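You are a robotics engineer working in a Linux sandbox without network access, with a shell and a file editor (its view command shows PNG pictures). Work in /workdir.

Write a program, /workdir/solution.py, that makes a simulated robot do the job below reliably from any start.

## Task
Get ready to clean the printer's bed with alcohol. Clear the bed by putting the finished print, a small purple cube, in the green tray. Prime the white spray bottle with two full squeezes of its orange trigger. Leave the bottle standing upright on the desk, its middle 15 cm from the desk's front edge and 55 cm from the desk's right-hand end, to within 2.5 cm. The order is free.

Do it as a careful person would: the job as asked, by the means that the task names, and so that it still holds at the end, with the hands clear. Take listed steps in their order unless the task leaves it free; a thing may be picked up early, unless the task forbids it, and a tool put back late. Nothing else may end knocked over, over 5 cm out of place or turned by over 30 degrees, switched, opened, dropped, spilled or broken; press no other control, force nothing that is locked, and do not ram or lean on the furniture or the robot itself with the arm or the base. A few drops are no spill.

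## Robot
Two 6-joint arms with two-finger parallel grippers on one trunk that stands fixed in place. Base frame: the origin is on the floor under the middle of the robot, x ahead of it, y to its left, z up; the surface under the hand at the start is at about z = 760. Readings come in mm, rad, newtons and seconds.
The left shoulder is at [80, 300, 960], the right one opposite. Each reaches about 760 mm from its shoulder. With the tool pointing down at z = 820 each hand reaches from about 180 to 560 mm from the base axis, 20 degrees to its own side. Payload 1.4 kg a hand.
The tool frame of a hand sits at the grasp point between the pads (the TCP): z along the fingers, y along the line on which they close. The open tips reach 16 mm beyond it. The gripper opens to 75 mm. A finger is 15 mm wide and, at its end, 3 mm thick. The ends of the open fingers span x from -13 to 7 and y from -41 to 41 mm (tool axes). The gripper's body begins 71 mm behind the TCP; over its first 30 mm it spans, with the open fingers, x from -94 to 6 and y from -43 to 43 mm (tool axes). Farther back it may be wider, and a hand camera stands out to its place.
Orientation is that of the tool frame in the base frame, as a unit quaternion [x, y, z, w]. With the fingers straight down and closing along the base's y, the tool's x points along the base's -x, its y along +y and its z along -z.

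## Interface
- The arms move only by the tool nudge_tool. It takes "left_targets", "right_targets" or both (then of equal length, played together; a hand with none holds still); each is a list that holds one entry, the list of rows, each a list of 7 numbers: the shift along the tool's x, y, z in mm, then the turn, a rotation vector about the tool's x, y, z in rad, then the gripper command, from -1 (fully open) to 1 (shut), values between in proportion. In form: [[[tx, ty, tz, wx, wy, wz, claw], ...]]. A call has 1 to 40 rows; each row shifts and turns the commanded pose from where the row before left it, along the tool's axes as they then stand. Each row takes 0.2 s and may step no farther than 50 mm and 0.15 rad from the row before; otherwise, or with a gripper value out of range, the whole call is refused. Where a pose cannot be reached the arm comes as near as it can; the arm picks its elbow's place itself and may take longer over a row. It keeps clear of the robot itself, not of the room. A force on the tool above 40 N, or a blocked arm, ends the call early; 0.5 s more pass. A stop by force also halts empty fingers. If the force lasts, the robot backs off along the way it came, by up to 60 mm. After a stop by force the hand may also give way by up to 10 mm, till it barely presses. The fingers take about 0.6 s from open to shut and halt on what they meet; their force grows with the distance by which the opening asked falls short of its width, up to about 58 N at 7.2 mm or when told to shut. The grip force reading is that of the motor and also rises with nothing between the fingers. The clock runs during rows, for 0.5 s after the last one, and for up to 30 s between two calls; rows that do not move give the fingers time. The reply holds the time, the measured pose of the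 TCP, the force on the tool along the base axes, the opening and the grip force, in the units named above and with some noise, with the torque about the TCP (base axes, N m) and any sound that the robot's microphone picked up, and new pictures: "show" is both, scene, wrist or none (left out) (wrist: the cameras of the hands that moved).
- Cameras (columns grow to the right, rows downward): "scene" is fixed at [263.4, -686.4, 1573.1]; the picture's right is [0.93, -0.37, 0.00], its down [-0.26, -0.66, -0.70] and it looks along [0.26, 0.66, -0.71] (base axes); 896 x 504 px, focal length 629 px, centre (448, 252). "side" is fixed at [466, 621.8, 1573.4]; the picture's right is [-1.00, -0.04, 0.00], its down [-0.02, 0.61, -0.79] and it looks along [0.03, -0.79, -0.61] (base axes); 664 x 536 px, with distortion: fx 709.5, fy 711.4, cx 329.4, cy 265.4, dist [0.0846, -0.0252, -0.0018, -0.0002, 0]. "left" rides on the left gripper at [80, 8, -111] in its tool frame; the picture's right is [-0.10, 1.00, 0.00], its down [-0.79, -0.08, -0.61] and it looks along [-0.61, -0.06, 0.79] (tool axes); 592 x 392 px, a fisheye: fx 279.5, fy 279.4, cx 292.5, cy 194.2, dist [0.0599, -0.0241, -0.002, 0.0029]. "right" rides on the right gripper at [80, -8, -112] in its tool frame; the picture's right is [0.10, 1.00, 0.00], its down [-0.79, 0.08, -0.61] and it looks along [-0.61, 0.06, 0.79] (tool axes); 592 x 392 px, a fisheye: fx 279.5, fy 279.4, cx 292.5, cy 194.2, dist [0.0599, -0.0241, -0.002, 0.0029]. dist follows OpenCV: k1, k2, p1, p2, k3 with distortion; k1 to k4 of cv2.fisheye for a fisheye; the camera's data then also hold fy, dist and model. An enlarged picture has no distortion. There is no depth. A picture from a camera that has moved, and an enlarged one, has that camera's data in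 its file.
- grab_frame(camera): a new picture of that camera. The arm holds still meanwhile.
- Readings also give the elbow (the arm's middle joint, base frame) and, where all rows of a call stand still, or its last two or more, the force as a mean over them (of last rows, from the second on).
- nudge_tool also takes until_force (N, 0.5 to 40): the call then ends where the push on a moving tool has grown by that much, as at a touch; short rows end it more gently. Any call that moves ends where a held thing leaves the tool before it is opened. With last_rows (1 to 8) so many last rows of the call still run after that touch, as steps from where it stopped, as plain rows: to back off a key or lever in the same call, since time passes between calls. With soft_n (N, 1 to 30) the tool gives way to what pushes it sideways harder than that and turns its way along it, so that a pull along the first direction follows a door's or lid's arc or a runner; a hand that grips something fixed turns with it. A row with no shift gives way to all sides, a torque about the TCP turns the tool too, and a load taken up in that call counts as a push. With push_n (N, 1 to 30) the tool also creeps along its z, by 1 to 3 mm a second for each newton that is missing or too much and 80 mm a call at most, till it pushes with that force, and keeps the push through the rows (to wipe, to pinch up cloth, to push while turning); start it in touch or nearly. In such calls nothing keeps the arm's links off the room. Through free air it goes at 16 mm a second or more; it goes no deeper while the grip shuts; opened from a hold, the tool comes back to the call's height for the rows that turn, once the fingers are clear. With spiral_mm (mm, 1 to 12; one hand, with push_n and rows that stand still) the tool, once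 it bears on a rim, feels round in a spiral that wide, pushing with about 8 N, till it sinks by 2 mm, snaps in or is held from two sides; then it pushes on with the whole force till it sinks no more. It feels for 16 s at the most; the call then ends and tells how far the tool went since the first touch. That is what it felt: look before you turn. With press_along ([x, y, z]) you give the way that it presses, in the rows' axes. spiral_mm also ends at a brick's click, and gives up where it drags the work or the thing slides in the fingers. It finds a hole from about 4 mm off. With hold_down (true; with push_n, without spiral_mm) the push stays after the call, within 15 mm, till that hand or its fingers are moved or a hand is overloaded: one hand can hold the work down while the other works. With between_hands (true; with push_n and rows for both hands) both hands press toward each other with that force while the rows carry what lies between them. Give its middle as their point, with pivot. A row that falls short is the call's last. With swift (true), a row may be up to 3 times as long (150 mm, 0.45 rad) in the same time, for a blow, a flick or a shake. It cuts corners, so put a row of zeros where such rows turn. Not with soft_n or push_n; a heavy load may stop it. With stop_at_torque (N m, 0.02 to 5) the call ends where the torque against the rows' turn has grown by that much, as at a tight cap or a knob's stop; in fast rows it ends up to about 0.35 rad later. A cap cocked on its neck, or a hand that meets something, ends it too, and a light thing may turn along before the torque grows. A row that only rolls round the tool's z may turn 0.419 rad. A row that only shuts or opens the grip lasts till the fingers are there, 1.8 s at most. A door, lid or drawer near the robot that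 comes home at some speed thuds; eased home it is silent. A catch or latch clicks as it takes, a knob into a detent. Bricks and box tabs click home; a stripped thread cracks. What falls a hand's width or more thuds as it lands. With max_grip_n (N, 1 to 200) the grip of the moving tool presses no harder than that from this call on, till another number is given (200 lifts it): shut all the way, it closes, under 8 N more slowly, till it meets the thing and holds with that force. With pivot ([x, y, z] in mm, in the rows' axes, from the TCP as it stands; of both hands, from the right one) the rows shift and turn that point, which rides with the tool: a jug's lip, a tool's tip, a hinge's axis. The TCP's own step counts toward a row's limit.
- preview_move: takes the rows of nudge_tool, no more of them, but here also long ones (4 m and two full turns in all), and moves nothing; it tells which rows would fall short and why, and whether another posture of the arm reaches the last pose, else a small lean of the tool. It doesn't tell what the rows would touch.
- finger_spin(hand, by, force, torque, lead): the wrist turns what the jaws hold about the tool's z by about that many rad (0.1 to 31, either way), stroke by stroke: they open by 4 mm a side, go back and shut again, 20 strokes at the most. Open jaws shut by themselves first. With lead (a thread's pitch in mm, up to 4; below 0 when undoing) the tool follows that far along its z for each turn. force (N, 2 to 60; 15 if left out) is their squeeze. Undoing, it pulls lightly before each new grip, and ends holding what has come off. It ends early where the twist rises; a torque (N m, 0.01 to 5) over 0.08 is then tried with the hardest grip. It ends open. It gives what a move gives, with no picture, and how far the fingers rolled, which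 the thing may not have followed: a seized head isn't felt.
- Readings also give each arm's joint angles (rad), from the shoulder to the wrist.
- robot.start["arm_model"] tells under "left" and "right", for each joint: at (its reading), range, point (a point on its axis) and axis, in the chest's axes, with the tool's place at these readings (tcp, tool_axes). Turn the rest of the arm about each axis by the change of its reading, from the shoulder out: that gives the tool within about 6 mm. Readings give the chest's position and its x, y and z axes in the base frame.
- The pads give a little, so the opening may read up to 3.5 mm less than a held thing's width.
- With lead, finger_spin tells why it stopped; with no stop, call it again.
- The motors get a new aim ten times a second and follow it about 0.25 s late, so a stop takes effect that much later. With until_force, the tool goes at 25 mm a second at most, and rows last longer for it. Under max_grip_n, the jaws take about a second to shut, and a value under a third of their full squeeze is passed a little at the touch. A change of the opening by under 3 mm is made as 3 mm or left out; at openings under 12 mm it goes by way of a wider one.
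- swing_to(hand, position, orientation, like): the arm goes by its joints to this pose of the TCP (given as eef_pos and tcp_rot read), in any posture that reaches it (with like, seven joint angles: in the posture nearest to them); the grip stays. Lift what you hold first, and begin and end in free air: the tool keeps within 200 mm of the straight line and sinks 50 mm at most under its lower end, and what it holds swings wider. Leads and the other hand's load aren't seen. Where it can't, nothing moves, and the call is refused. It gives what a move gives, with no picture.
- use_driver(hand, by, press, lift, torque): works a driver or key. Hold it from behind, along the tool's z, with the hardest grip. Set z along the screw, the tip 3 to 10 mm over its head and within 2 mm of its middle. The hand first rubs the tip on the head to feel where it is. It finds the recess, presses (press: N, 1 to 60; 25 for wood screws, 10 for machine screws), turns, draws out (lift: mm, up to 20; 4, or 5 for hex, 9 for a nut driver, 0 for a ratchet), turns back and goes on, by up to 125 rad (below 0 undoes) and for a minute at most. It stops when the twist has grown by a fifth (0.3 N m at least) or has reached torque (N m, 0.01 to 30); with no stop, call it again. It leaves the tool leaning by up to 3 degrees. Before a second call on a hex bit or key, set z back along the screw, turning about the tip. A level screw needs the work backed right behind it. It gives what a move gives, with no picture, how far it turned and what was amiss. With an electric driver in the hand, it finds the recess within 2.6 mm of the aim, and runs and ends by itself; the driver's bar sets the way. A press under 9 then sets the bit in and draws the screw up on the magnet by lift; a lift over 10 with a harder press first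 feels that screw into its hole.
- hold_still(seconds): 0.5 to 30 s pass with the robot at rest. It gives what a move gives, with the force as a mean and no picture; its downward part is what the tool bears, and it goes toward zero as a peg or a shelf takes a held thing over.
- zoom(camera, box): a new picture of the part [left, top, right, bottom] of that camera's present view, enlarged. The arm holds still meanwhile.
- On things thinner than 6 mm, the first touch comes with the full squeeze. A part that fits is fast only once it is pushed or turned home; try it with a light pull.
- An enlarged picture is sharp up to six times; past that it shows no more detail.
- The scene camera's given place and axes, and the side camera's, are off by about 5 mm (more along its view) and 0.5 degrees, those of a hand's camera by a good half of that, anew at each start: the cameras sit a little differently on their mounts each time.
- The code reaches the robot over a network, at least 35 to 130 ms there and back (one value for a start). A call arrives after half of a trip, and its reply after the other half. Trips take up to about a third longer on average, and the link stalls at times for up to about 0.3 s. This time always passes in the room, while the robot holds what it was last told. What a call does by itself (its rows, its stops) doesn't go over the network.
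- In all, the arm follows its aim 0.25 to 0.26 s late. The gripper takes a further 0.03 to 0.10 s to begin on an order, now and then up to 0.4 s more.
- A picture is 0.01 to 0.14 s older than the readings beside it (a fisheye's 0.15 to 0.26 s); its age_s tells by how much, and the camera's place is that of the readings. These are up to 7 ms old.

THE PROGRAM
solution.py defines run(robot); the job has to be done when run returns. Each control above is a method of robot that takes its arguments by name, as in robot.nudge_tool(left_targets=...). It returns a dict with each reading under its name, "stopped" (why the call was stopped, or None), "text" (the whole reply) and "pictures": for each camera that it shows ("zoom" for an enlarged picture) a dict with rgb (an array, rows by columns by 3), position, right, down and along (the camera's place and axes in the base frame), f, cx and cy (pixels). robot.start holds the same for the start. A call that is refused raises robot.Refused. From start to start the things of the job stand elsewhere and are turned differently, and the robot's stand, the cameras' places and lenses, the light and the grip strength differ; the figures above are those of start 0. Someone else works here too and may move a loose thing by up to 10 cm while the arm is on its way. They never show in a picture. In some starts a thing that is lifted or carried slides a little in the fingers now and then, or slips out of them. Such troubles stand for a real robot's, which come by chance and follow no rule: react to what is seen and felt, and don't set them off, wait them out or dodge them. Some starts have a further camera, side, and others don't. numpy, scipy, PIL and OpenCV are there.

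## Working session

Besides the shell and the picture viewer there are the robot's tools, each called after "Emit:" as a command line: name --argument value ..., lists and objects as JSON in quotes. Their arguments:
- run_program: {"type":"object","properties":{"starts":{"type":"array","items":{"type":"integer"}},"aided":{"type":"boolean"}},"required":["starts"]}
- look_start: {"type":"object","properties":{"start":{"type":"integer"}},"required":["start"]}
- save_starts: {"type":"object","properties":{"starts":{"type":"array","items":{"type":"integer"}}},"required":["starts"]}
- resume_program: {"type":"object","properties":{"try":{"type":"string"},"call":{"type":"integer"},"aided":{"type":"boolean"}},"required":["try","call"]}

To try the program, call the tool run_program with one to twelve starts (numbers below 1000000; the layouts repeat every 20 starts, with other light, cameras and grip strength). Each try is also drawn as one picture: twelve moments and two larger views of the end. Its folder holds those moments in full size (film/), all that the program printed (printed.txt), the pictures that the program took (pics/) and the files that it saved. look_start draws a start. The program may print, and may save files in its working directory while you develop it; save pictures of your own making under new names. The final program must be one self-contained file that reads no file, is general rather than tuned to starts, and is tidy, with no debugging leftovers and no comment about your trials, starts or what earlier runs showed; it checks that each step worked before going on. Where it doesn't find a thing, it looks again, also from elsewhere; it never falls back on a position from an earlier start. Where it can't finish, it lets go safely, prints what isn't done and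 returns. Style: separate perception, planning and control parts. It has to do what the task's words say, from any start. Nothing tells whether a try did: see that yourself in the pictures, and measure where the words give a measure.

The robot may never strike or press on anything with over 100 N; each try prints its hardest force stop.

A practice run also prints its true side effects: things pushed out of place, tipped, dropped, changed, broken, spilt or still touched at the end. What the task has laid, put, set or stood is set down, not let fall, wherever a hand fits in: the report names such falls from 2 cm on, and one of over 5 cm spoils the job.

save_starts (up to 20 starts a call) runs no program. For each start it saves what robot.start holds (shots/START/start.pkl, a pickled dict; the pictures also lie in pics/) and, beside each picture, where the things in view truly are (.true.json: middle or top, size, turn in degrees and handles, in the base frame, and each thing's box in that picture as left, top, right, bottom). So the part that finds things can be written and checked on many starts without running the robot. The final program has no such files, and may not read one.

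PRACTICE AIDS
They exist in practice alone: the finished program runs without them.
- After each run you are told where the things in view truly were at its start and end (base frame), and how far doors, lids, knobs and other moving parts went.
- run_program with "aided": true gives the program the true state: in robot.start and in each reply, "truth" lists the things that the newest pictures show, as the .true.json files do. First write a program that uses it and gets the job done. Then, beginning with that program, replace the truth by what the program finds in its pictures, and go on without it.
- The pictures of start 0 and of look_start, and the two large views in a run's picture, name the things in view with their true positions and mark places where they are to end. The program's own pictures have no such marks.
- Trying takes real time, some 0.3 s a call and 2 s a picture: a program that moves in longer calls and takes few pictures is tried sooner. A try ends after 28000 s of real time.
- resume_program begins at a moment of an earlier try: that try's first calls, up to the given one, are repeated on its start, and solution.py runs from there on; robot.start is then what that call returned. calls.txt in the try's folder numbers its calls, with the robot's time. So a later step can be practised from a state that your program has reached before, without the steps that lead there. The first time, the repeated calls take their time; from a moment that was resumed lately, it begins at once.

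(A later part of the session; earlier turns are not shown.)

```bash
cd /workdir && cat src/b_percep.py; cat wrap.py
```

```text
# =============================================================================
# Perception: find the things in pictures by fitting their outlines
# =============================================================================

# How far a hand, and a fixed camera, commonly lie turned and shifted from their readings.
HAND_DOUBT, FIXED_DOUBT = np.repeat([4.5 * DEG, 5.0], 3), np.repeat([0.5 * DEG, 7.0], 3)
# The share of that doubt which no picture takes away, and by how many doubts a picture may surprise.
LASTING_DOUBT, MOST_DOUBTS = np.repeat([0.22, 0.7], 3), 4.5


class Belief(NamedTuple):
    """The six offsets of a camera's carrier, in units of their first doubt, and their likely changes as columns."""
    offsets: np.ndarray = np.zeros(6)
    spread: np.ndarray = np.eye(6)

    def updated(self, step, covariance):
        """After a step, and with the covariance left over, both in units of the spread."""
        left = np.sqrt(1 - LASTING_DOUBT ** 2)[:, None] * self.spread
        return Belief(self.offsets + self.spread @ step, sqrtm(left @ covariance @ left.T + np.diag(LASTING_DOUBT ** 2)))


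class Carrier(NamedTuple):
    """What a camera rides on: its pose as read, its true pose for given offsets and, for a hand, its opening."""
    reading: Pose
    true_pose: Callable
    opening: float | None = None


def fixed_carrier(picture):
    def true_pose(offsets):
        twist, shift = np.split(offsets * FIXED_DOUBT, 2)
        return Pose(picture["position"] + shift, turn(twist))

    return Carrier(true_pose(np.zeros(6)), true_pose)


class View:
    """A picture with its camera model. Fitting things to it also corrects the belief about its carrier."""

    def __init__(self, picture, carrier=None, belief=Belief(), mount=np.zeros(3)):
        self.rgb = picture["rgb"].astype(np.float32)
        self.size = np.array(self.rgb.shape[1::-1])
        self.focal = np.array([picture["f"], picture.get("fy", picture["f"])], float)
        self.centre = np.array([picture["cx"], picture["cy"]], float) - 0.5
        self.fisheye = picture.get("model") == "fisheye"
        self.dist = np.array(picture.get("dist", np.zeros(5)), float)
        self.maps = colour_maps(self.rgb)
        self.carrier = carrier or fixed_carrier(picture)
        reading = self.carrier.reading
        axes = Rotation.from_matrix(np.c_[picture["right"], picture["down"], picture["along"]]).as_matrix()
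        self.camera = Pose(reading.to_own(np.array(picture["position"])) + mount, reading.axes.T @ axes)
        self.believe(belief)

    def believe(self, belief):
        self.belief, self.pose = belief, self.carrier.true_pose(belief.offsets)
        self.eye = self.pose.to_world(self.camera.place)[0]

    def height_doubt(self, points):
        """How far off in height points may be that were placed by this view."""
        own = self.pose.to_own(points)
        moved = [self.carrier.true_pose(self.belief.offsets + change).to_world(own) for change in self.belief.spread.T]
        return np.linalg.norm((moved - points)[..., 2], axis=0)

    def project(self, points, pose=None):
        seen = self.camera.to_own((pose or self.pose).to_own(points))
        if self.fisheye:
            across = np.hypot(seen[..., :1], seen[..., 1:2]) + 1e-9
            angle = np.minimum(np.arctan2(across, seen[..., 2:]), 1.6)
            flat = seen[..., :2] / across * angle * self._stretch(angle ** 2)
        else:
            flat = np.clip(seen[..., :2] / np.maximum(seen[..., 2:], 1e-3), -9, 9)
            flat = flat * self._stretch(np.minimum((flat ** 2).sum(-1, keepdims=True), 1.5))
        return flat * self.focal + self.centre

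    def _stretch(self, square):
        terms = self.dist if self.fisheye else self.dist[[0, 1, 4]]
        return np.polyval(np.r_[terms[::-1], 1], square)

    def rays(self, pixels):
        flat = (np.asarray(pixels, float) - self.centre) / self.focal
        bent = np.linalg.norm(flat, axis=-1, keepdims=True) + 1e-9
        straight = bent
        for _ in range(10):
            straight = bent / self._stretch(straight ** 2)
        angle = straight if self.fisheye else np.arctan(straight)
        seen = np.concatenate([flat / bent * np.sin(angle), np.cos(angle)], -1)
        return seen @ (self.pose.axes @ self.camera.axes).T

    def on_level(self, pixels, height):
        """Where the pixels' rays meet a level plane."""
        rays = self.rays(pixels)
        return self.eye + rays * (height - self.eye[2]) / np.minimum(rays[..., 2:], -1e-3)

    def in_frame(self, pixels, border=2):
        inside = ((pixels >= border) & (pixels < self.size - 1 - border)).all(-1)
        if self.fisheye:
            inside &= np.linalg.norm((pixels - self.centre) / self.focal, axis=-1) < 1.08
        return inside

    def shows(self, points):
        """Whether the points lie in the picture and not behind the camera's own hand."""
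        shown = self.in_frame(self.project(points))
        if self.carrier.opening is not None:
            rays = unit(points - self.eye) @ self.pose.axes
            for part in hand_parts(self.carrier.opening):
                shown &= np.isinf(part.entry(self.camera.place, rays, pad=2.5))
        return shown

    def scale(self, point):
        """Pixels per mm at that point."""
        ray = unit(point - self.eye)
        first = unit(np.cross(ray, [0.36, 0.48, 0.8]))
        steps = self.project(point + np.array([first, np.cross(ray, first)])) - self.project(point)
        return float(np.linalg.norm(steps, axis=1).mean())

    def colour_at(self, pixels, colours):
        cols, rows = np.moveaxis(np.clip(np.rint(pixels), 0, self.size - 1).astype(int), -1, 0)
        return self.maps[colours, rows, cols]

    def rgb_at(self, pixels):
        spots = pixels.reshape(len(pixels), -1, 2).astype(np.float32)
        values = cv2.remap(self.rgb, spots, None, cv2.INTER_LINEAR, borderMode=cv2.BORDER_REPLICATE)
        return values.reshape(*pixels.shape[:-1], 3)


def likeness(rgb):
    """How much each colour shows, from log ratios so that the light's strength drops out.

    A step of about one is a plain edge of that colour.
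    """
    r, g, b = np.moveaxis(np.log(rgb + 10), -1, 0)
    return np.stack([
        np.clip(np.minimum(r - g, 0.6 * (b - g)), 0.02, 0.3) / 0.2,
        np.clip(g - np.maximum(r, b), -0.05, 0.3) / 0.25,
        np.clip(np.minimum(r - b, 4 * (r - g) + 0.2), 0.2, 1.8) / 0.5,
        np.minimum(np.minimum(r, g), b) / 0.4,
        (r + g) / 0.4,
        -np.maximum(r, g) / 0.5,
    ])


def colour_maps(rgb):
    return likeness(cv2.GaussianBlur(rgb, (0, 0), 0.8))


def visible_outline(view, thing):
    points, normals, colours, weights = thing.shape.outline(thing.to_own(view.eye))
    shown = view.shows(thing.to_world(points))
    return points[shown], normals[shown], colours[shown], weights[shown], weights.sum()


def contrast(view, thing, places, gap):
    """For each place, how well the thing's outline there parts its colours from the surround."""
    points, normals, colours, weights = thing.shape.outline(thing.to_own(view.eye))
    sides = np.stack([points - gap * normals, points + gap * normals]) @ thing.axes.T
    pixels = view.project(np.asarray(places)[:, None, None] + sides)
    values = view.colour_at(pixels, colours)
    steps = np.clip(values[:, 0] - values[:, 1], -0.5, 1) * view.in_frame(pixels).all(1)
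    return steps @ weights / weights.sum()


def trace_edges(view, points, normals, colours, reach):
    """Search across the outline for its edge. Gives pixels, pixel normals and edge strengths."""
    pixels = view.project(points)
    along = unit(view.project(points + 0.3 * unit(np.cross(normals, points - view.eye))) - pixels)
    across = along[:, ::-1] * [1, -1]
    across *= np.sign(((view.project(points + 0.3 * normals) - pixels) * across).sum(1))[:, None]
    step = max(0.5, reach / 24)
    offsets = step * np.arange(-np.ceil(reach / step) - 6, np.ceil(reach / step) + 7)
    lanes = pixels[:, None, None] + offsets[:, None, None] * across[:, None, None]
    lanes = lanes + np.array([-1.2, 0, 1.2])[:, None] * along[:, None, None]
    rgb = view.rgb_at(lanes).mean(2)
    rows = np.arange(len(points))
    fall = -ndimage.gaussian_filter1d(likeness(rgb)[colours, rows], 2.2, axis=1, order=1, mode="nearest") * 5.5
    fall *= view.in_frame(lanes[:, :, 1], 1)
    best = 6 + np.argmax((fall * (1 - 0.5 * (offsets / reach) ** 2))[:, 6:-6], axis=1)
    near = best[:, None] + np.arange(-4, 5)
    change = np.gradient(rgb, axis=1)[rows[:, None], near]
    pull = np.maximum((change * change.sum(1, keepdims=True)).sum(-1), 0) ** 2 + 1e-9
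    found = (offsets[near] * pull).sum(1) / pull.sum(1)
    return pixels + found[:, None] * across, across, fall[rows, best]


def edge_weights(strength):
    return np.clip(strength / 0.3 - 0.3, 0, 1)


def solve_robustly(residuals, start, prior, doubt, weights, width):
    """Gauss-Newton with Cauchy weights on the residuals and a Gaussian prior on the values.

    Gives the values and, in units of their doubts, their covariance.
    """
    values = start.copy()
    for _ in range(6):
        now = residuals(values)
        slopes = np.array([(residuals(values + 1e-3 * d * e) - now) / 1e-3
                           for d, e in zip(doubt, np.eye(len(values)))]).T
        trust = weights / (1 + (now / width) ** 2) / (2 * width) ** 2
        normal = slopes.T @ (trust[:, None] * slopes) + np.eye(len(values))
        values -= doubt * np.linalg.solve(normal, slopes.T @ (trust * now) + (values - prior) / doubt)
    return values, np.linalg.inv(normal)


def fit(view, things, reach):
    """Fit the things, and the view's belief, to the edges within reach (mm) of their outlines."""
    belief = view.belief
    values, prior, doubt = np.zeros(6), np.zeros(6), np.ones(6)
    for thing in things:
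        square = isinstance(thing.shape, Edges)
        values = np.r_[values, thing.place, thing.yaw]
        prior = np.r_[prior, thing.place[:2], thing.level, 0 if square else thing.yaw]
        doubt = np.r_[doubt, 60, 60, 0.3, (0.7 if square else 15) * DEG]

    def posed(trial):
        return [replace(t, place=v[:3], yaw=v[3]) for t, v in zip(things, trial[6:].reshape(-1, 4))]

    def residuals(trial):
        world = np.vstack([t.to_world(own) for t, own in zip(posed(trial), samples)])
        pose = view.carrier.true_pose(belief.offsets + belief.spread @ trial[:6])
        return ((view.project(world, pose) - targets) * across).sum(1)

    for share in (1, 0.7, 0.45, 0.25, 0.12, 0.06):
        samples, traced, totals = [], [], []
        for thing in posed(values):
            points, normals, colours, weights, total = visible_outline(view, thing)
            if len(points) < 8:
                return [replace(t, match=0.0) for t in things]
            world = thing.to_world(points)
            scale = view.scale(world.mean(0))
            pixels = max(3.0, reach * share * scale)
            found, normal, strength = trace_edges(view, world, normals @ thing.axes.T, colours, pixels)
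            samples.append(points)
            totals.append(max(weights.sum(), 0.4 * total))
            traced.append((found, normal, weights * edge_weights(strength),
                           np.full(len(points), max(0.6, pixels / 5, 0.35 * scale))))
        targets, across, weights, widths = (np.concatenate(column) for column in zip(*traced))
        values, covariance = solve_robustly(residuals, values, prior, doubt, weights, widths)
        view.believe(belief.updated(values[:6], covariance[:6, :6]))
    hits = np.split(weights * (np.abs(residuals(values)) < 2 * widths), np.cumsum([len(s) for s in samples])[:-1])
    return [replace(t, match=float(hit.sum() / total)) for t, hit, total in zip(posed(values), hits, totals)]


def best_guess(view, guesses, gap):
    """Of (thing, places) pairs, the thing at the place where it stands out most, and how much."""
    best = (None, -1.0)
    for thing, places in guesses:
        scores = contrast(view, thing, places, gap)
        if scores.max() > best[1]:
            best = (replace(thing, place=places[scores.argmax()]), float(scores.max()))
    return best


def best_fit(view, things, reach, least):
    """Fit each guess by itself and keep the best that is good enough, with its belief."""
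    before, best = view.belief, (least, None, view.belief)
    for thing in things:
        view.believe(before)
        fitted, = fit(view, [thing], reach)
        surprise = np.linalg.norm(np.linalg.solve(before.spread, view.belief.offsets - before.offsets))
        if fitted.match > best[0] and surprise < MOST_DOUBTS:
            best = (fitted.match, fitted, view.belief)
    view.believe(best[2])
    return best[1]


def spots_on_ray(view, pixel, height, ranges):
    """Those spots along a pixel's ray that may lie at that height, within the arms' reach."""
    spots = view.eye + ranges[:, None] * view.rays(pixel)
    near = np.abs(spots[:, 2] - height) < 10 + 3 * view.height_doubt(spots)
    return spots[near & (spots[:, 0] > 250) & (spots[:, 0] < 900) & (np.abs(spots[:, 1]) < 600)]


def colour_peaks(view, colour, count):
    """Pixels in the middle of patches that stand out in that colour, at any size."""
    peaks, image = [], view.maps[colour]
    for size in 1, 2, 4, 8:
        small = cv2.resize(image, None, fx=1 / size, fy=1 / size, interpolation=cv2.INTER_AREA)
        blobs = cv2.GaussianBlur(small, (0, 0), 2.5) - cv2.GaussianBlur(small, (0, 0), 7)
        rows, cols = np.nonzero((blobs == ndimage.maximum_filter(blobs, 7)) & (blobs > 0.12))
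        peaks += [(blobs[r, c], (np.array([c, r]) + 0.5) * size - 0.5, size) for r, c in zip(rows, cols)]
    return [peak[1:] for peak in sorted(peaks, key=lambda peak: -peak[0])[:count]]


def find_mount(view):
    """How far a hand's camera sits from its given place, in the tool's frame, by its fingers' edges."""
    eye, points, normals = view.camera.place, [], []
    for side in (-1, 1):
        for outward, edge in zip((-side, side), FINGER_EDGES):
            corners = (np.array(edge) + [0, view.carrier.opening / 2, 0]) * [1, side, 1]
            for start, end in zip(corners, corners[1:]):
                normal = unit(np.cross(end - start, start - eye))
                points += list(np.linspace(start, end, 7))
                normals += [view.pose.axes @ normal * np.sign(normal[1]) * outward] * 7

    def residuals(trial):
        return ((view.project(view.pose.to_world(points - trial)) - targets) * across).sum(1)

    mount = np.zeros(3)
    for reach in 16, 10, 5, 3:
        targets, across, strength = trace_edges(view, view.pose.to_world(points - mount), np.array(normals), DARK, reach)
        weights = edge_weights(strength)
        mount, _ = solve_robustly(residuals, mount, np.zeros(3), np.full(3, 4.0), weights, reach / 5)
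    hits = (weights * (np.abs(residuals(mount)) < 1.2)).reshape(4, -1).mean(1)
    return mount if hits.min() > 0.4 else None


def find_bottle(view):
    """The upright bottle, searched from its orange collar."""
< truncated lines 309-323 >
...   turned = [(Thing(replace(BOTTLE, spacing=4.0), seed.place, yaw), feet) for yaw in np.arange(0, 360, 20) * DEG]
        guesses.append(replace(best_guess(view, turned, 3.0)[0], shape=BOTTLE))
    return best_fit(view, guesses, 8.0, 0.5)


def find_cube(view):
    """The purple cube, on the bed or down on the desk."""
    _, _, stats, middles = cv2.connectedComponentsWithStats((view.maps[PURPLE] > 0.95).astype(np.uint8))
    guesses = []
    for index in 1 + np.argsort(-stats[1:, cv2.CC_STAT_AREA])[:15]:
        area, (wide, high) = stats[index, cv2.CC_STAT_AREA], stats[index, 2:4]
        if area < 20 or area < 0.25 * wide * high:
            continue
        ray = view.rays(middles[index])
        ranges = 100 * view.scale(view.eye + 100 * ray) * 1.2 * CUBE_SIZE / np.sqrt(area) * 1.05 ** np.arange(-10, 6)
        for level in BED_Z, DESK_Z:
            spots = spots_on_ray(view, middles[index], level + CUBE_SIZE / 2, ranges)
            if len(spots):
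                moves = grid((-3, 0, 3), (-3, 0, 3)) @ np.array([unit(np.cross(ray, UP)), UP])
                feet = (spots[:, None] + moves).reshape(-1, 3) - CUBE_SIZE / 2 * UP
                turned = [(Thing(CUBE, feet[len(feet) // 2], yaw, level), feet) for yaw in np.arange(0, 90, 15) * DEG]
                guesses.append(best_guess(view, turned, 2.5))
    guesses = [thing for thing, score in sorted(guesses, key=lambda guess: -guess[1])[:3] if score > 0.4]
    return best_fit(view, guesses, 4.0, 0.55)


def find_tray(view):
    rows, cols = np.nonzero(view.maps[GREEN, ::3, ::3] > 0.7)
    spots = view.on_level(3.0 * np.c_[cols, rows], DESK_Z + TRAY_RIM / 2)
    spots = spots[(spots[:, 0] > 200) & (spots[:, 0] < 900) & (np.abs(spots[:, 1]) < 700)]
    if len(spots) < 40:
        return None
    middle = np.r_[np.median(spots[:, :2], axis=0), DESK_Z]
    steps = np.arange(-84, 85, 12)
    rough = [(Thing(TRAY, middle, yaw), middle + grid(steps, steps, [0])) for yaw in np.arange(0, 180, 8) * DEG]
    guess, _ = best_guess(view, rough, 9.0)
    return best_fit(view, [guess, replace(guess, yaw=guess.yaw + np.pi / 2)], 22.0, 0.5)


def map_tray(view, tray):
    """Distance to the nearest part in the tray, on a 1 mm grid in the tray's frame."""
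    own = grid(*(np.arange(-half, half + 1) for half in TRAY_HALF), [TRAY_FLOOR])
    shape = (2 * TRAY_HALF + 1).astype(int)
    rgb = view.rgb_at(view.project(tray.to_world(own)).reshape(*shape, 2))
    rgb = cv2.GaussianBlur(rgb, (0, 0), 1.0)
    eye = tray.to_own(view.eye)
    at_rim = own + (eye - own) * (TRAY_RIM - TRAY_FLOOR) / (eye[2] - TRAY_FLOOR)

    def inside(points, margin):
        return (np.abs(points[:, :2]) < TRAY_HALF - margin).all(1).reshape(shape)

    foreign = (likeness(rgb)[GREEN] < 0.5) & inside(own, TRAY_WALL + 2)
    rough = np.hypot(*np.gradient(np.log(rgb[..., 1] + 10))) > 0.06
    rough &= inside(own, TRAY_WALL + 6) & inside(at_rim, TRAY_WALL + 6)
    taken = ndimage.binary_opening(foreign | rough, np.ones((2, 2)))
    taken |= ndimage.binary_fill_holes(ndimage.binary_closing(taken, iterations=4))
    return ndimage.distance_transform_edt(~taken)


def shows_cube_in(view, tray):
    """Whether the tray holds a purple patch of about the size of the cube's top."""
    xs, ys = (np.arange(TRAY_WALL - half, half - TRAY_WALL) for half in TRAY_HALF)
    spots = tray.to_world(grid(xs, ys, [TRAY_FLOOR + CUBE_SIZE]))
    purple = (view.colour_at(view.project(spots), PURPLE) > 0.95) & view.shows(spots)
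    return ndimage.binary_opening(purple.reshape(len(xs), len(ys)), np.ones((5, 5))).sum() > 0.3 * CUBE_SIZE ** 2


def strongest_line(steps, slopes):
    """The line (row at the middle column, slope) along which a map's steps add up most."""
    columns = np.arange(steps.shape[1]) - steps.shape[1] // 2
    rows = np.arange(steps.shape[0])[:, None, None] + np.rint(slopes[:, None] * columns).astype(int)
    sums = steps[np.clip(rows, 0, len(steps) - 1), np.arange(steps.shape[1])].sum(-1)
    row, slope = np.unravel_index(sums.argmax(), sums.shape)
    return row, slopes[slope]


def find_desk(view):
    """The desk's front right corner: its light top ends at its front face, and that above the darker floor."""
    xs, ys = np.arange(180, 800, 2.0), np.arange(-850, 150, 2.0)
    spots, size = grid(xs, ys, [DESK_Z]), (len(xs), len(ys))

    def steps(points, axis):
        rgb, shown = view.rgb_at(view.project(points).reshape(*size, 2)), view.shows(points).reshape(size)
        r, g, b = np.moveaxis(np.log(cv2.GaussianBlur(rgb, (0, 0), 0.7) + 10), -1, 0)
        wood = shown & (r - g > 0.08) & (r - b > 0.25)
        rise = np.roll(r + g, -2, axis) - np.roll(r + g, 2, axis)
        return np.clip(rise, -0.1, 0.3) * np.roll(wood, -2, axis) * np.roll(shown, 3, axis)

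    slopes = np.arange(-0.24, 0.241, 0.004)
    row, slope = strongest_line(steps(spots, 0) + steps(spots - DESK_THICKNESS * UP, 0), slopes)
    front = xs[row] + slope * (ys - ys[len(ys) // 2])
    on_desk = (xs[:, None] > front) & (xs[:, None] < front + 300) & (ys < -200)
    column, lean = strongest_line((steps(spots, 1) * on_desk).T, slopes)
    right = ys[column] + lean * (front[column] - xs[len(xs) // 2])
    return Thing(DESK, np.array([np.interp(right, ys, front), right, DESK_Z]), -slope)


def find_bed(view, cube):
    """The printer's bed, from the foremost strip of its width that has the colour round the cube."""
    steps = np.arange(-240, 241, 2.0)
    square, offsets = (len(steps), len(steps)), grid(steps, steps, [0])
    spots = cube.place * [1, 1, 0] + BED_Z * UP + offsets
    rgb = cv2.GaussianBlur(view.rgb_at(view.project(spots).reshape(*square, 2)), (0, 0), 0.7)
    shade = np.log(rgb + 10).reshape(-1, 3)
    behind_cube = CUBE.parts[0].entry(cube.to_own(view.eye), unit(spots - view.eye) @ cube.axes, pad=4)
    shown = view.shows(spots) & np.isinf(behind_cube)
    usual = np.median(shade[shown & (np.linalg.norm(offsets, axis=1) < 35)], axis=0)
    odd = shown & ((shade - usual).max(1) > 0.45)
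    depth = 40
    seen, amiss = (ndimage.uniform_filter(mask.reshape(square).astype(float), (depth // 2, int(BED_HALF[1]) - 2)).ravel()
                   for mask in (shown, odd))
    possible = (seen > 0.4) & (offsets[:, 0] < depth / 2) & (np.abs(offsets[:, 1]) < BED_HALF[1])
    cost = np.where(possible, amiss / (seen + 1e-9) + 3e-4 * offsets[:, 0], np.inf)
    return Thing(BED, spots[cost.argmin()] + [BED_HALF[0] - depth / 2 - BED_LIP, 0, 0], 0.0, BED_Z)


def seek(view, finder):
    """Run the finder. Where the hand is much in doubt, it may have to begin from other likely offsets."""
    before, thing = view.belief, finder(view)
    belief = view.belief
    for angle in np.arange(6) * 60 * DEG if np.linalg.norm(before.spread[:2]) > 0.8 else ():
        if thing and thing.match > 0.8:
            break
        view.believe(before._replace(offsets=before.offsets + 1.7 * before.spread[:, :2] @ (np.sin(angle), np.cos(angle))))
        other = finder(view)
        if other and other.match > max(0.7, thing.match if thing else 0):
            thing, belief = other, view.belief
    view.believe(belief)
    return thing


def track(view, thing, finder):
    """The thing near its last known place; where it fits badly there, the finder may do better."""
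    before = view.belief
    near = best_fit(view, [thing], 3 * thing.shape.spacing + 2, 0.5) if thing else None
    if near and near.match > 0.75:
        return near
    fitted = view.belief
    view.believe(before)
    anew = finder(view)
    if anew and (not near or anew.match > near.match + 0.03):
        return anew
    view.believe(fitted)
    return near


def refit(view, thing):
    """The thing close to its last place, seen from a hand that has moved little since."""
    return best_fit(view, [thing], 6.0, 0.5)


def survey(view, last_bottle):
    """The tray and, as far as they show, the desk's corner and the bottle, fitted together, under their names."""
    alone = seek(view, find_tray)
    if not alone or alone.match < 0.75:
        return {}
    belief = view.belief
    tray, _ = fit(view, [alone, find_desk(view)], 12.0)
    bottle = track(view, last_bottle, find_bottle)
    tray, desk, *bottles = fit(view, [tray, find_desk(view), *filter(None, [bottle])], 5.0)
    if tray.match < 0.75 or desk.match < 0.45:
        view.believe(belief)
        return {"tray": alone}
    return {"tray": tray, "desk": desk} | {"bottle": bottle for bottle in bottles if bottle.match > 0.6}

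# ---------------- DEV WRAPPER ----------------
import pickle, traceback, functools, time as _time
_run = run
_LOG = open('dbg.txt', 'w', buffering=1); _K = {}; _REC = []; _N = [0]
def _p(*a): print(*a, file=_LOG)
def _r(v, n=0): return '(' + ' '.join('%.*f' % (n, x) for x in np.ravel(v)) + ')'
def _truth(r):
    for t in r.get('truth') or []:
        n = t['name']
        if n == 'test cube':
            if any(u['name'] == n and u['centre'][2] > 850 for u in r['truth']) and t['centre'][2] < 850 or t['centre'][1] > 300: continue
            if t['centre'][2] < 850:
                if 'tray' not in _K: continue
                o = (np.array(t['centre']) - _K['tray']['centre']) @ turn(_K['tray']['yaw'] * DEG * UP)
                if min(np.hypot(o[0] + 32.3, o[1] + 3.9), np.hypot(o[0] + 67.7, o[1] - 3)) < 6: continue
            n = 'cube'
        n = {'finished parts tray': 'tray', 'alcohol spray': 'bottle', 'oak desk': 'desk', 'alcohol spray trigger': 'trig'}.get(n, n)
        if n in ('cube', 'tray', 'bottle') and n in _K and (np.abs(np.array(_K[n]['centre']) - t['centre']).max() > 0.5 or t['tilt'] != _K[n]['tilt']): _p('      T', n, t['centre'], t['yaw'], 'tilt', t['tilt'])
        if n == 'trig' and n in _K and t['now'] != _K[n]['now']: _p('      T trig', t['now'])
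        _K[n] = t
def _tt(what):
    t = _K.get(what if what != 'bed' else 'desk')
    if not t: return None
    c = np.array(t['centre']); a = t['yaw'] * DEG
    return {'cube': (c - [0, 0, 10], a), 'tray': (c - [0, 0, 15], a), 'desk': (c + [-416, -905, 380.], 0), 'bed': (c + [-35, -594, 528.], 0),
            'bottle': (c + [9.5 * np.cos(a), 9.5 * np.sin(a), -112], a - np.pi)}[what]
def _ts(t):
    if t is None: return 'None'
    what = {id(CUBE): 'cube', id(TRAY): 'tray', id(DESK): 'desk', id(BED): 'bed'}.get(id(t.shape), 'bottle'); T = _tt(what)
    s = f'{what}{_r(t.place)} y{t.yaw / DEG:.0f} m{t.match:.2f}'
    return s + (f' err{_r(t.place - T[0])} y{wrap(t.yaw - T[1], {"cube": np.pi / 2, "tray": np.pi}.get(what, 2 * np.pi)) / DEG:.0f}' if T else '')
class _Rob:
    def __init__(s, robot): s._r = robot; s.start = robot.start; s.Refused = robot.Refused; _truth(robot.start)
    def __getattr__(s, name):
        def call(**k):
            r = getattr(s._r, name)(**k); _N[0] += 1
            if name == 'nudge_tool':
                h = 'left' if 'left_targets' in k else 'right'; rows = np.array(k[h + '_targets'][0]); R = Rotation.from_quat(r[h + '_tcp_rot']).as_matrix()
                opt = {a: b for a, b in k.items() if 'targets' not in a and a != 'press_along'}
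                if not k.get('show') or r['stopped']: _p(f"  {_N[0]} {r['t']} {h[0]} n{len(rows)} d{_r(R @ rows[:, :3].sum(0))} -> {_r(r[h + '_eef_pos'], 1)} y{np.degrees(np.arctan2(R[0, 1] * -1, R[1, 1])):.0f} p{np.degrees(np.arcsin(-R[2, 2])):.0f} F{_r(r[h + '_wrist_force'])} w{r[h + '_gripper_width']} g{r[h + '_gripper_force']}", opt or '', r['stopped'] or '', *[l for l in r['text'].split('\n') if 'out of reach' in l or 'heard' in l])
            if name == 'swing_to': _p(f'  {_N[0]} swing', k['position'], r[k['hand'] + '_eef_pos'])
            _truth(r); _REC.append({**r, 'call': _N[0], 'name': name, 'known': dict(_K)})
            return r
        return call
def _spy(name, fmt):
    f = globals()[name]
    def g(*a, **k):
        t0 = _time.process_time(); r = f(*a, **k); _p('   ', f'[{_N[0]}]', name, fmt(a, r), '%.1fs' % (_time.process_time() - t0)); return r
    globals()[name] = g
def _es(v):
    rd = v.reading if isinstance(v, Arm) else v.carrier.reading
    return f'E{_r(turn_vector(v.pose.axes @ rd.axes.T) / DEG, 1)}{_r(v.pose.place - rd.place)}'
for _n in 'find_cube', 'find_tray', 'find_bottle', 'find_desk': _spy(_n, lambda a, r: _ts(r) + ' ' + _es(a[0]))
for _n in 'plan_cube_grasp', 'plan_cube_drop', 'plan_neck_grasp': _spy(_n, lambda a, r: f'{_r(r.in_thing)} y{wrap(r.yaw) / DEG:.0f} p{r.pitch / DEG:.0f}')
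_spy('plan_path', lambda a, r: ' '.join(_r(p.place) for p in r) + ' c%.0f m%.0f' % (min(a[0].clearance(between(x, y, np.linspace(0, 1, 20)), a[1].opening).min() for x, y in zip([a[1].pose] + r, r)), min(a[1].margin(between(x, y, np.linspace(0, 1, 20))).min() for x, y in zip([a[1].pose] + r, r))))
_spy('shows_cube_in', lambda a, r: str(r))
_spy('find_mount', lambda a, r: 'None' if r is None else _r(r, 1))
_sa = Job.see_again
def _sa2(s, arm, *a, **k):
    r = _sa(s, arm, *a, **k); _p('   ', f'[{_N[0]}] again', _ts(r), _es(arm), 'axis' + _r(arm.pose.to_own(r.to_world([0, 0, 173])), 1) if r.shape is BOTTLE else ''); return r
Job.see_again = _sa2
_mg = Job.magnify
def _mg2(s, arm, *a, **k):
    r = _mg(s, arm, *a, **k); _p('   ', f'[{_N[0]}] zoom', _ts(r[1]), _es(arm)); return r
Job.magnify = _mg2
_fit = fit
def fit(view, things, reach):
    r = _fit(view, things, reach)
    if len(things) > 1:
        _p('   ', f'[{_N[0]}] fit', ' | '.join(map(_ts, r)), _es(view))
        d = [t for t in r if t.shape is DESK]; b = [t for t in r if t.shape is BOTTLE]
        if d and b: _p('      GOAL miss seen', _r(d[0].to_own(b[0].to_world(BOTTLE_MIDDLE))[:2] - [150, 550], 1), 'true', _r((_tt('bottle')[0] + 4.5 * turn(_tt('bottle')[1] * UP)[:, 0] - _tt('desk')[0])[:2] - [150, 550], 1) if 'bottle' in _K else '')
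    return r
for _n, _f in list(vars(Job).items()):
    if callable(_f) and _n not in ('__init__', 'travel', 'see', 'fixed_views', 'rest_pose', 'attempt', 'holds_cube', 'see_again', 'round_neck', 'rest', 'free_hand', 'inspect', 'magnify'):
        def _w(f=_f, n=_n):
            def g(*a, **k):
                if not n.startswith('_'): _p('==', n)
                try: return f(*a, **k)
                except Setback as e: _p('!! SETBACK', n, e); raise
            return g
        setattr(Job, _n, _w())
_move = Arm._follow; _JL = []
def _mv(s, pts, *a):
    l0 = s.lead.copy(); _move(s, pts, *a); _p('        miss', _r(s.pose.place - pts[-1].place, 1), 'sag', _r(1000 * s.sag), f'L{s.load:.1f}' if s.load else '')
    _JL.append((s.side, l0, s.lead.copy(), s.sag, s.reach.angles(s.reading), s.reach.angles(pts[-1]) - s.offsets, s.claw))
Arm._follow = _mv
def run(robot):
    pickle.dump(dict(robot.start), open('start.pkl', 'wb'))
    try: _run(_Rob(robot))
    except Exception: _p(traceback.format_exc()); raise
    finally:
        for r in _REC:
            for p in (r.get('pictures') or {}).values(): p['rgb'] = cv2.imencode('.png', p['rgb'])[1]
        pickle.dump(_JL, open('jl.pkl', 'wb')); pickle.dump(_REC, open('rec.pkl', 'wb'))
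```

```bash
cd /workdir && cat sq.sh t36.py show.py; ls runs | tail -12; ./sq.sh 017_start7 017_start11 | cut -c1-200; python t36.py 017_start7 017_start11 017_start14 017_start15 017_start16 017_start17
```

```text
#!/bin/bash
for r in "$@"; do echo "#### $r"; python show.py $r "== prime_bottle" "== place_bottle" | sed 's/ sag ([^)]*)//; s/ E([^)]*)([^)]*)//; s/ d(0 0 0)//; s/{G200}//' | grep -B4 -A3 "heard\|stopped\|SETB" | grep -v "^--\|== squeeze" | cut -c1-190; done
from dev import *
import sys,re
# relative pose of hand and bottle at the look before each squeeze
for run in sys.argv[1:]:
    R=rec(run); arms=mkarms(run); txt=open(f'runs/{run}/dbg.txt').read()
    seg=txt[txt.index('== prime_bottle'):]; seg=seg[:seg.index('== place_bottle')] if '== place_bottle' in seg else seg
    for m in re.finditer(r'\[(\d+)\] again bottle\((\S+) (\S+) (\S+)\) y(\S+) m(\S+) .*? E\((\S+) (\S+) (\S+)\)\((\S+) (\S+) (\S+)\) axis\((\S+) (\S+) (\S+)\)',seg):
        n=int(m[1]); ax=np.array([float(m[i]) for i in(13,14,15)])
        if ax[2]>8: continue
        r=R[n]; A=turn(np.array([float(m[i]) for i in(7,8,9)])*DEG)@Rotation.from_quat(r['left_tcp_rot']).as_matrix()
        T=ktruth(r)['bottle']; yaw=np.arctan2(-A[0,1],A[1,1])/DEG
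        w=[R[k]['left_gripper_width'] for k in range(n,n+5) if k in R and 'click' in str(R[k].get('heard'))]
        print(run,n,'axis',ax,'swerve %.1f'%wrap((yaw-90)*DEG-T.yaw).__truediv__(DEG),'left-up roll %.1f'%(np.arcsin(A[2,1])/DEG),'pitch %.1f'%(np.arcsin(-A[2,2])/DEG),'w',w, 'mount',arms['left'].mount.round(1))
import sys,glob,re
s=open(glob.glob(f'/workdir/runs/{sys.argv[1]}*/dbg.txt')[0]).read()
s=re.sub(r'\n +miss',' miss',s); s=re.sub(r" \d+\.\ds\n","\n",s); s=re.sub(r'\n +T ',' T ',s); s=re.sub(r'\.0\b','',s); s=re.sub(r' +',' ',s).replace("{'max_grip_n': ","{G").replace(', ',' ')
if len(sys.argv)>2:
    s=s[s.index(sys.argv[2]):]
if len(sys.argv)>3 and sys.argv[3] in s[1:]: s=s[:s.index(sys.argv[3],1)]
print(s)
014_start11
014_start13
014_start7
014_start8
015_start8
016_start8
017_start11
017_start14
017_start15
017_start16
017_start17
017_start7
#### 017_start7
 44 77.7 l n4 d(24 -1 -2) -> (482.4 78.5 913.4) y-4 p4 F(-4 2 1) w75.1 g0 T bottle [487 87 872] 89 tilt 0 miss (-2 -0.6 -1.3) T bottle [487 87 873] 89 tilt 0
 [45] again bottle(485 95 760) y269 m0.75 err(-2 -1 -1) y0 axis(-22.4 16.1 -0.3)
 46 80 l n2 -> (482.8 79.3 913.3) y-4 p4 F(-3 3 1) w63.3 g0.8  T bottle [486 87 872] 89 tilt 0
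 47 82 l n4 -> (483.3 86.2 909.5) y-4 p5 F(-0 -0 -1) w35.5 g0.4  stopped in row 4 (left hand): the held thing left the tool; the commanded pose is now the measured one heard: click T bottle 
 48 swing [483.30000000007067 86.1999999999428 909.4999999999898] [483.3 85.4 909] T bottle [492 69 873] 104 tilt 1
!! SETBACK squeeze the left arm was stopped in row 4 (left hand): the held thing left the tool; the commanded pose is now the measured one
 49 84.4 l n4 -> (483.1 85.8 908.8) y-4 p5 F(1 1 -0) w74.7 g0  T bottle [490 70 873] 104 tilt 1
 50 86.4 l n7 d(-63 2 4) -> (421 88.3 908.5) y-4 p5 F(4 -3 -5) w74.7 g0 T bottle [489 69 872] 104 tilt 0 miss (-0.1 -1.5 0.2) 
!! SETBACK prime_bottle the left arm was stopped in row 4 (left hand): the held thing left the tool; the commanded pose is now the measured one
== prime_bottle
 51 87.3 l n2 -> (421 88.3 908.4) y-4 p5 F(3 -1 -2) w74.7 g0  
 [51] plan_path (379 128 956) (337 167 1006) c24 m37
 60 103.3 l n4 d(24 4 3) -> (486.8 62.1 914.3) y10 p4 F(-4 2 2) w74.7 g0 T bottle [490 70 873] 102 tilt 1 miss (-0.5 0.4 -0.3) 
 [61] again bottle(482 77 760) y283 m0.69 err(-6 -2 -1) y1 axis(-21 15.5 -0.8)
 62 105.5 l n2 -> (487.2 62.3 914.5) y10 p4 F(-3 2 2) w62.9 g2.3  T bottle [489 70 872] 102 tilt 0
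 63 107 l n4 -> (487.4 64.2 913.9) y11 p5 F(-2 0 1) w52.2 g59  heard: click T trig 20 T bottle [490 67 873] 102 tilt 1
 64 109 l n4 -> (487.7 62.9 914) y10 p5 F(-3 2 2) w63.6 g0.3  T trig -0 T bottle [489 69 873] 99 tilt 0
 65 110.1 l n2 -> (487.5 61.9 912.8) y10 p5 F(-2 0 1) w75.1 g0  T bottle [488 69 872] 97 tilt 0
 [66] again bottle(481 76 760) y279 m0.70 err(-6 -2 0) y2 axis(-22.8 15.6 -3.5)
 67 112.3 l n2 -> (487.9 62.3 912.8) y10 p5 F(-2 1 0) w62.9 g0.1  
 68 113.9 l n4 -> (487.8 64.8 912) y10 p5 F(-1 0 1) w51.4 g53.2  heard: click T trig 20 T bottle [488 66 873] 97 tilt 1
 69 115.5 l n4 -> (488.2 62.4 912.8) y10 p5 F(-0 1 0) w62.5 g0  T trig -0 T bottle [488 68 873] 97 tilt 1
 70 116.7 l n2 -> (488.3 62.1 913.2) y10 p5 F(-1 1 1) w74.7 g0.1  T bottle [488 66 873] 96 tilt 1
 71 118 l n4 -> (488.3 62.1 913.2) y10 p5 F(-1 1 1) w74.7 g0.1  
#### 017_start11
 45 92.6 l n4 d(24 0 -1) -> (501.3 141.6 918.1) y-1 p3 F(-4 2 2) w75 g0 miss (-1 0.1 -1.4) 
 [46] again bottle(504 159 760) y268 m0.66 err(-4 -3 -0) y-1 axis(-22.3 15.9 -0.4)
 47 94.9 l n2 -> (502.6 141.9 917.3) y-1 p4 F(-3 1 1) w63.1 g0.4  
 48 96.7 l n4 -> (502.3 143.4 916.2) y-0 p4 F(-2 0 1) w51.9 g51.9  heard: click T trig 20 T bottle [508 149 873] 89 tilt 0
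 49 98.5 l n4 -> (502.7 141.6 917.3) y-1 p4 F(-2 1 1) w62.7 g1.6  T trig -0 T bottle [508 151 872] 88 tilt 0
 50 99.8 l n2 -> (502.6 141.1 917.2) y-1 p4 F(-2 -1 0) w74.8 g0  T bottle [507 152 872] 87 tilt 0
 [51] again bottle(505 158 760) y265 m0.65 err(-3 -4 -0) y-2 axis(-24.2 15.8 -2.2)
 52 102.1 l n2 -> (502.6 141.4 917.1) y-1 p4 F(-1 1 1) w62.9 g0.5  
 53 103.6 l n4 -> (502.5 143.4 916.8) y-0 p4 F(-1 0 1) w51.7 g41.4  heard: click T trig 20 T bottle [507 148 873] 87 tilt 1
 54 105.2 l n4 -> (502.9 141 917.9) y-1 p4 F(-2 0 1) w63.4 g0.4  T trig -0 T bottle [507 150 873] 86 tilt 1
 55 106.5 l n2 -> (502.9 140.4 917.5) y-1 p4 F(-2 1 1) w75 g0  T bottle [507 148 872] 85 tilt 0
 56 107.9 l n4 -> (502.9 140.5 917.5) y-1 p4 F(-1 0 2) w75 g0.1  T bottle [507 149 872] 85 tilt 0
017_start7 45 axis [-22.4  16.1  -0.3] swerve -3.4 left-up roll 0.1 pitch 4.2 w [35.5] mount [ 1.5 -1.  -4. ]
017_start7 61 axis [-21.   15.5  -0.8] swerve -0.6 left-up roll 0.1 pitch 3.8 w [52.2] mount [ 1.5 -1.  -4. ]
017_start7 66 axis [-22.8  15.6  -3.5] swerve 4.3 left-up roll 0.2 pitch 4.3 w [51.4] mount [ 1.5 -1.  -4. ]
017_start11 46 axis [-22.3  15.9  -0.4] swerve -0.9 left-up roll -0.1 pitch 4.2 w [51.9] mount [ 0.8 -0.3 -0. ]
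017_start11 51 axis [-24.2  15.8  -2.2] swerve 1.0 left-up roll 0.2 pitch 4.9 w [51.7] mount [ 0.8 -0.3 -0. ]
017_start14 58 axis [-20.   15.7  -1. ] swerve 1.2 left-up roll -0.1 pitch 4.2 w [51.5] mount [ 0.1 -0.4  3.2]
017_start14 63 axis [-21.   11.5  -2.5] swerve 3.7 left-up roll 0.4 pitch 3.9 w [51.2] mount [ 0.1 -0.4  3.2]
017_start15 59 axis [-20.3  14.4  -0.4] swerve 1.3 left-up roll -0.4 pitch 4.2 w [52.0] mount [-1.8  0.9  1.9]
017_start15 64 axis [-21.5  14.7  -1.3] swerve 1.1 left-up roll 0.1 pitch 4.3 w [52.0] mount [-1.8  0.9  1.9]
017_start16 47 axis [-22.   15.8  -1.3] swerve 0.3 left-up roll 0.1 pitch 4.1 w [51.8] mount [-0.9 -0.2 -0.2]
017_start16 52 axis [-23.8  13.9  -2.9] swerve 1.6 left-up roll 0.1 pitch 4.5 w [51.2] mount [-0.9 -0.2 -0.2]
017_start17 54 axis [-20.1  15.5  -0.2] swerve 2.1 left-up roll -0.1 pitch 3.8 w [51.6] mount [-2.6  1.2  1.3]
017_start17 59 axis [-20.8  11.5  -1.7] swerve 2.7 left-up roll 1.1 pitch 4.1 w [51.4] mount [-2.6  1.2  1.3]
```

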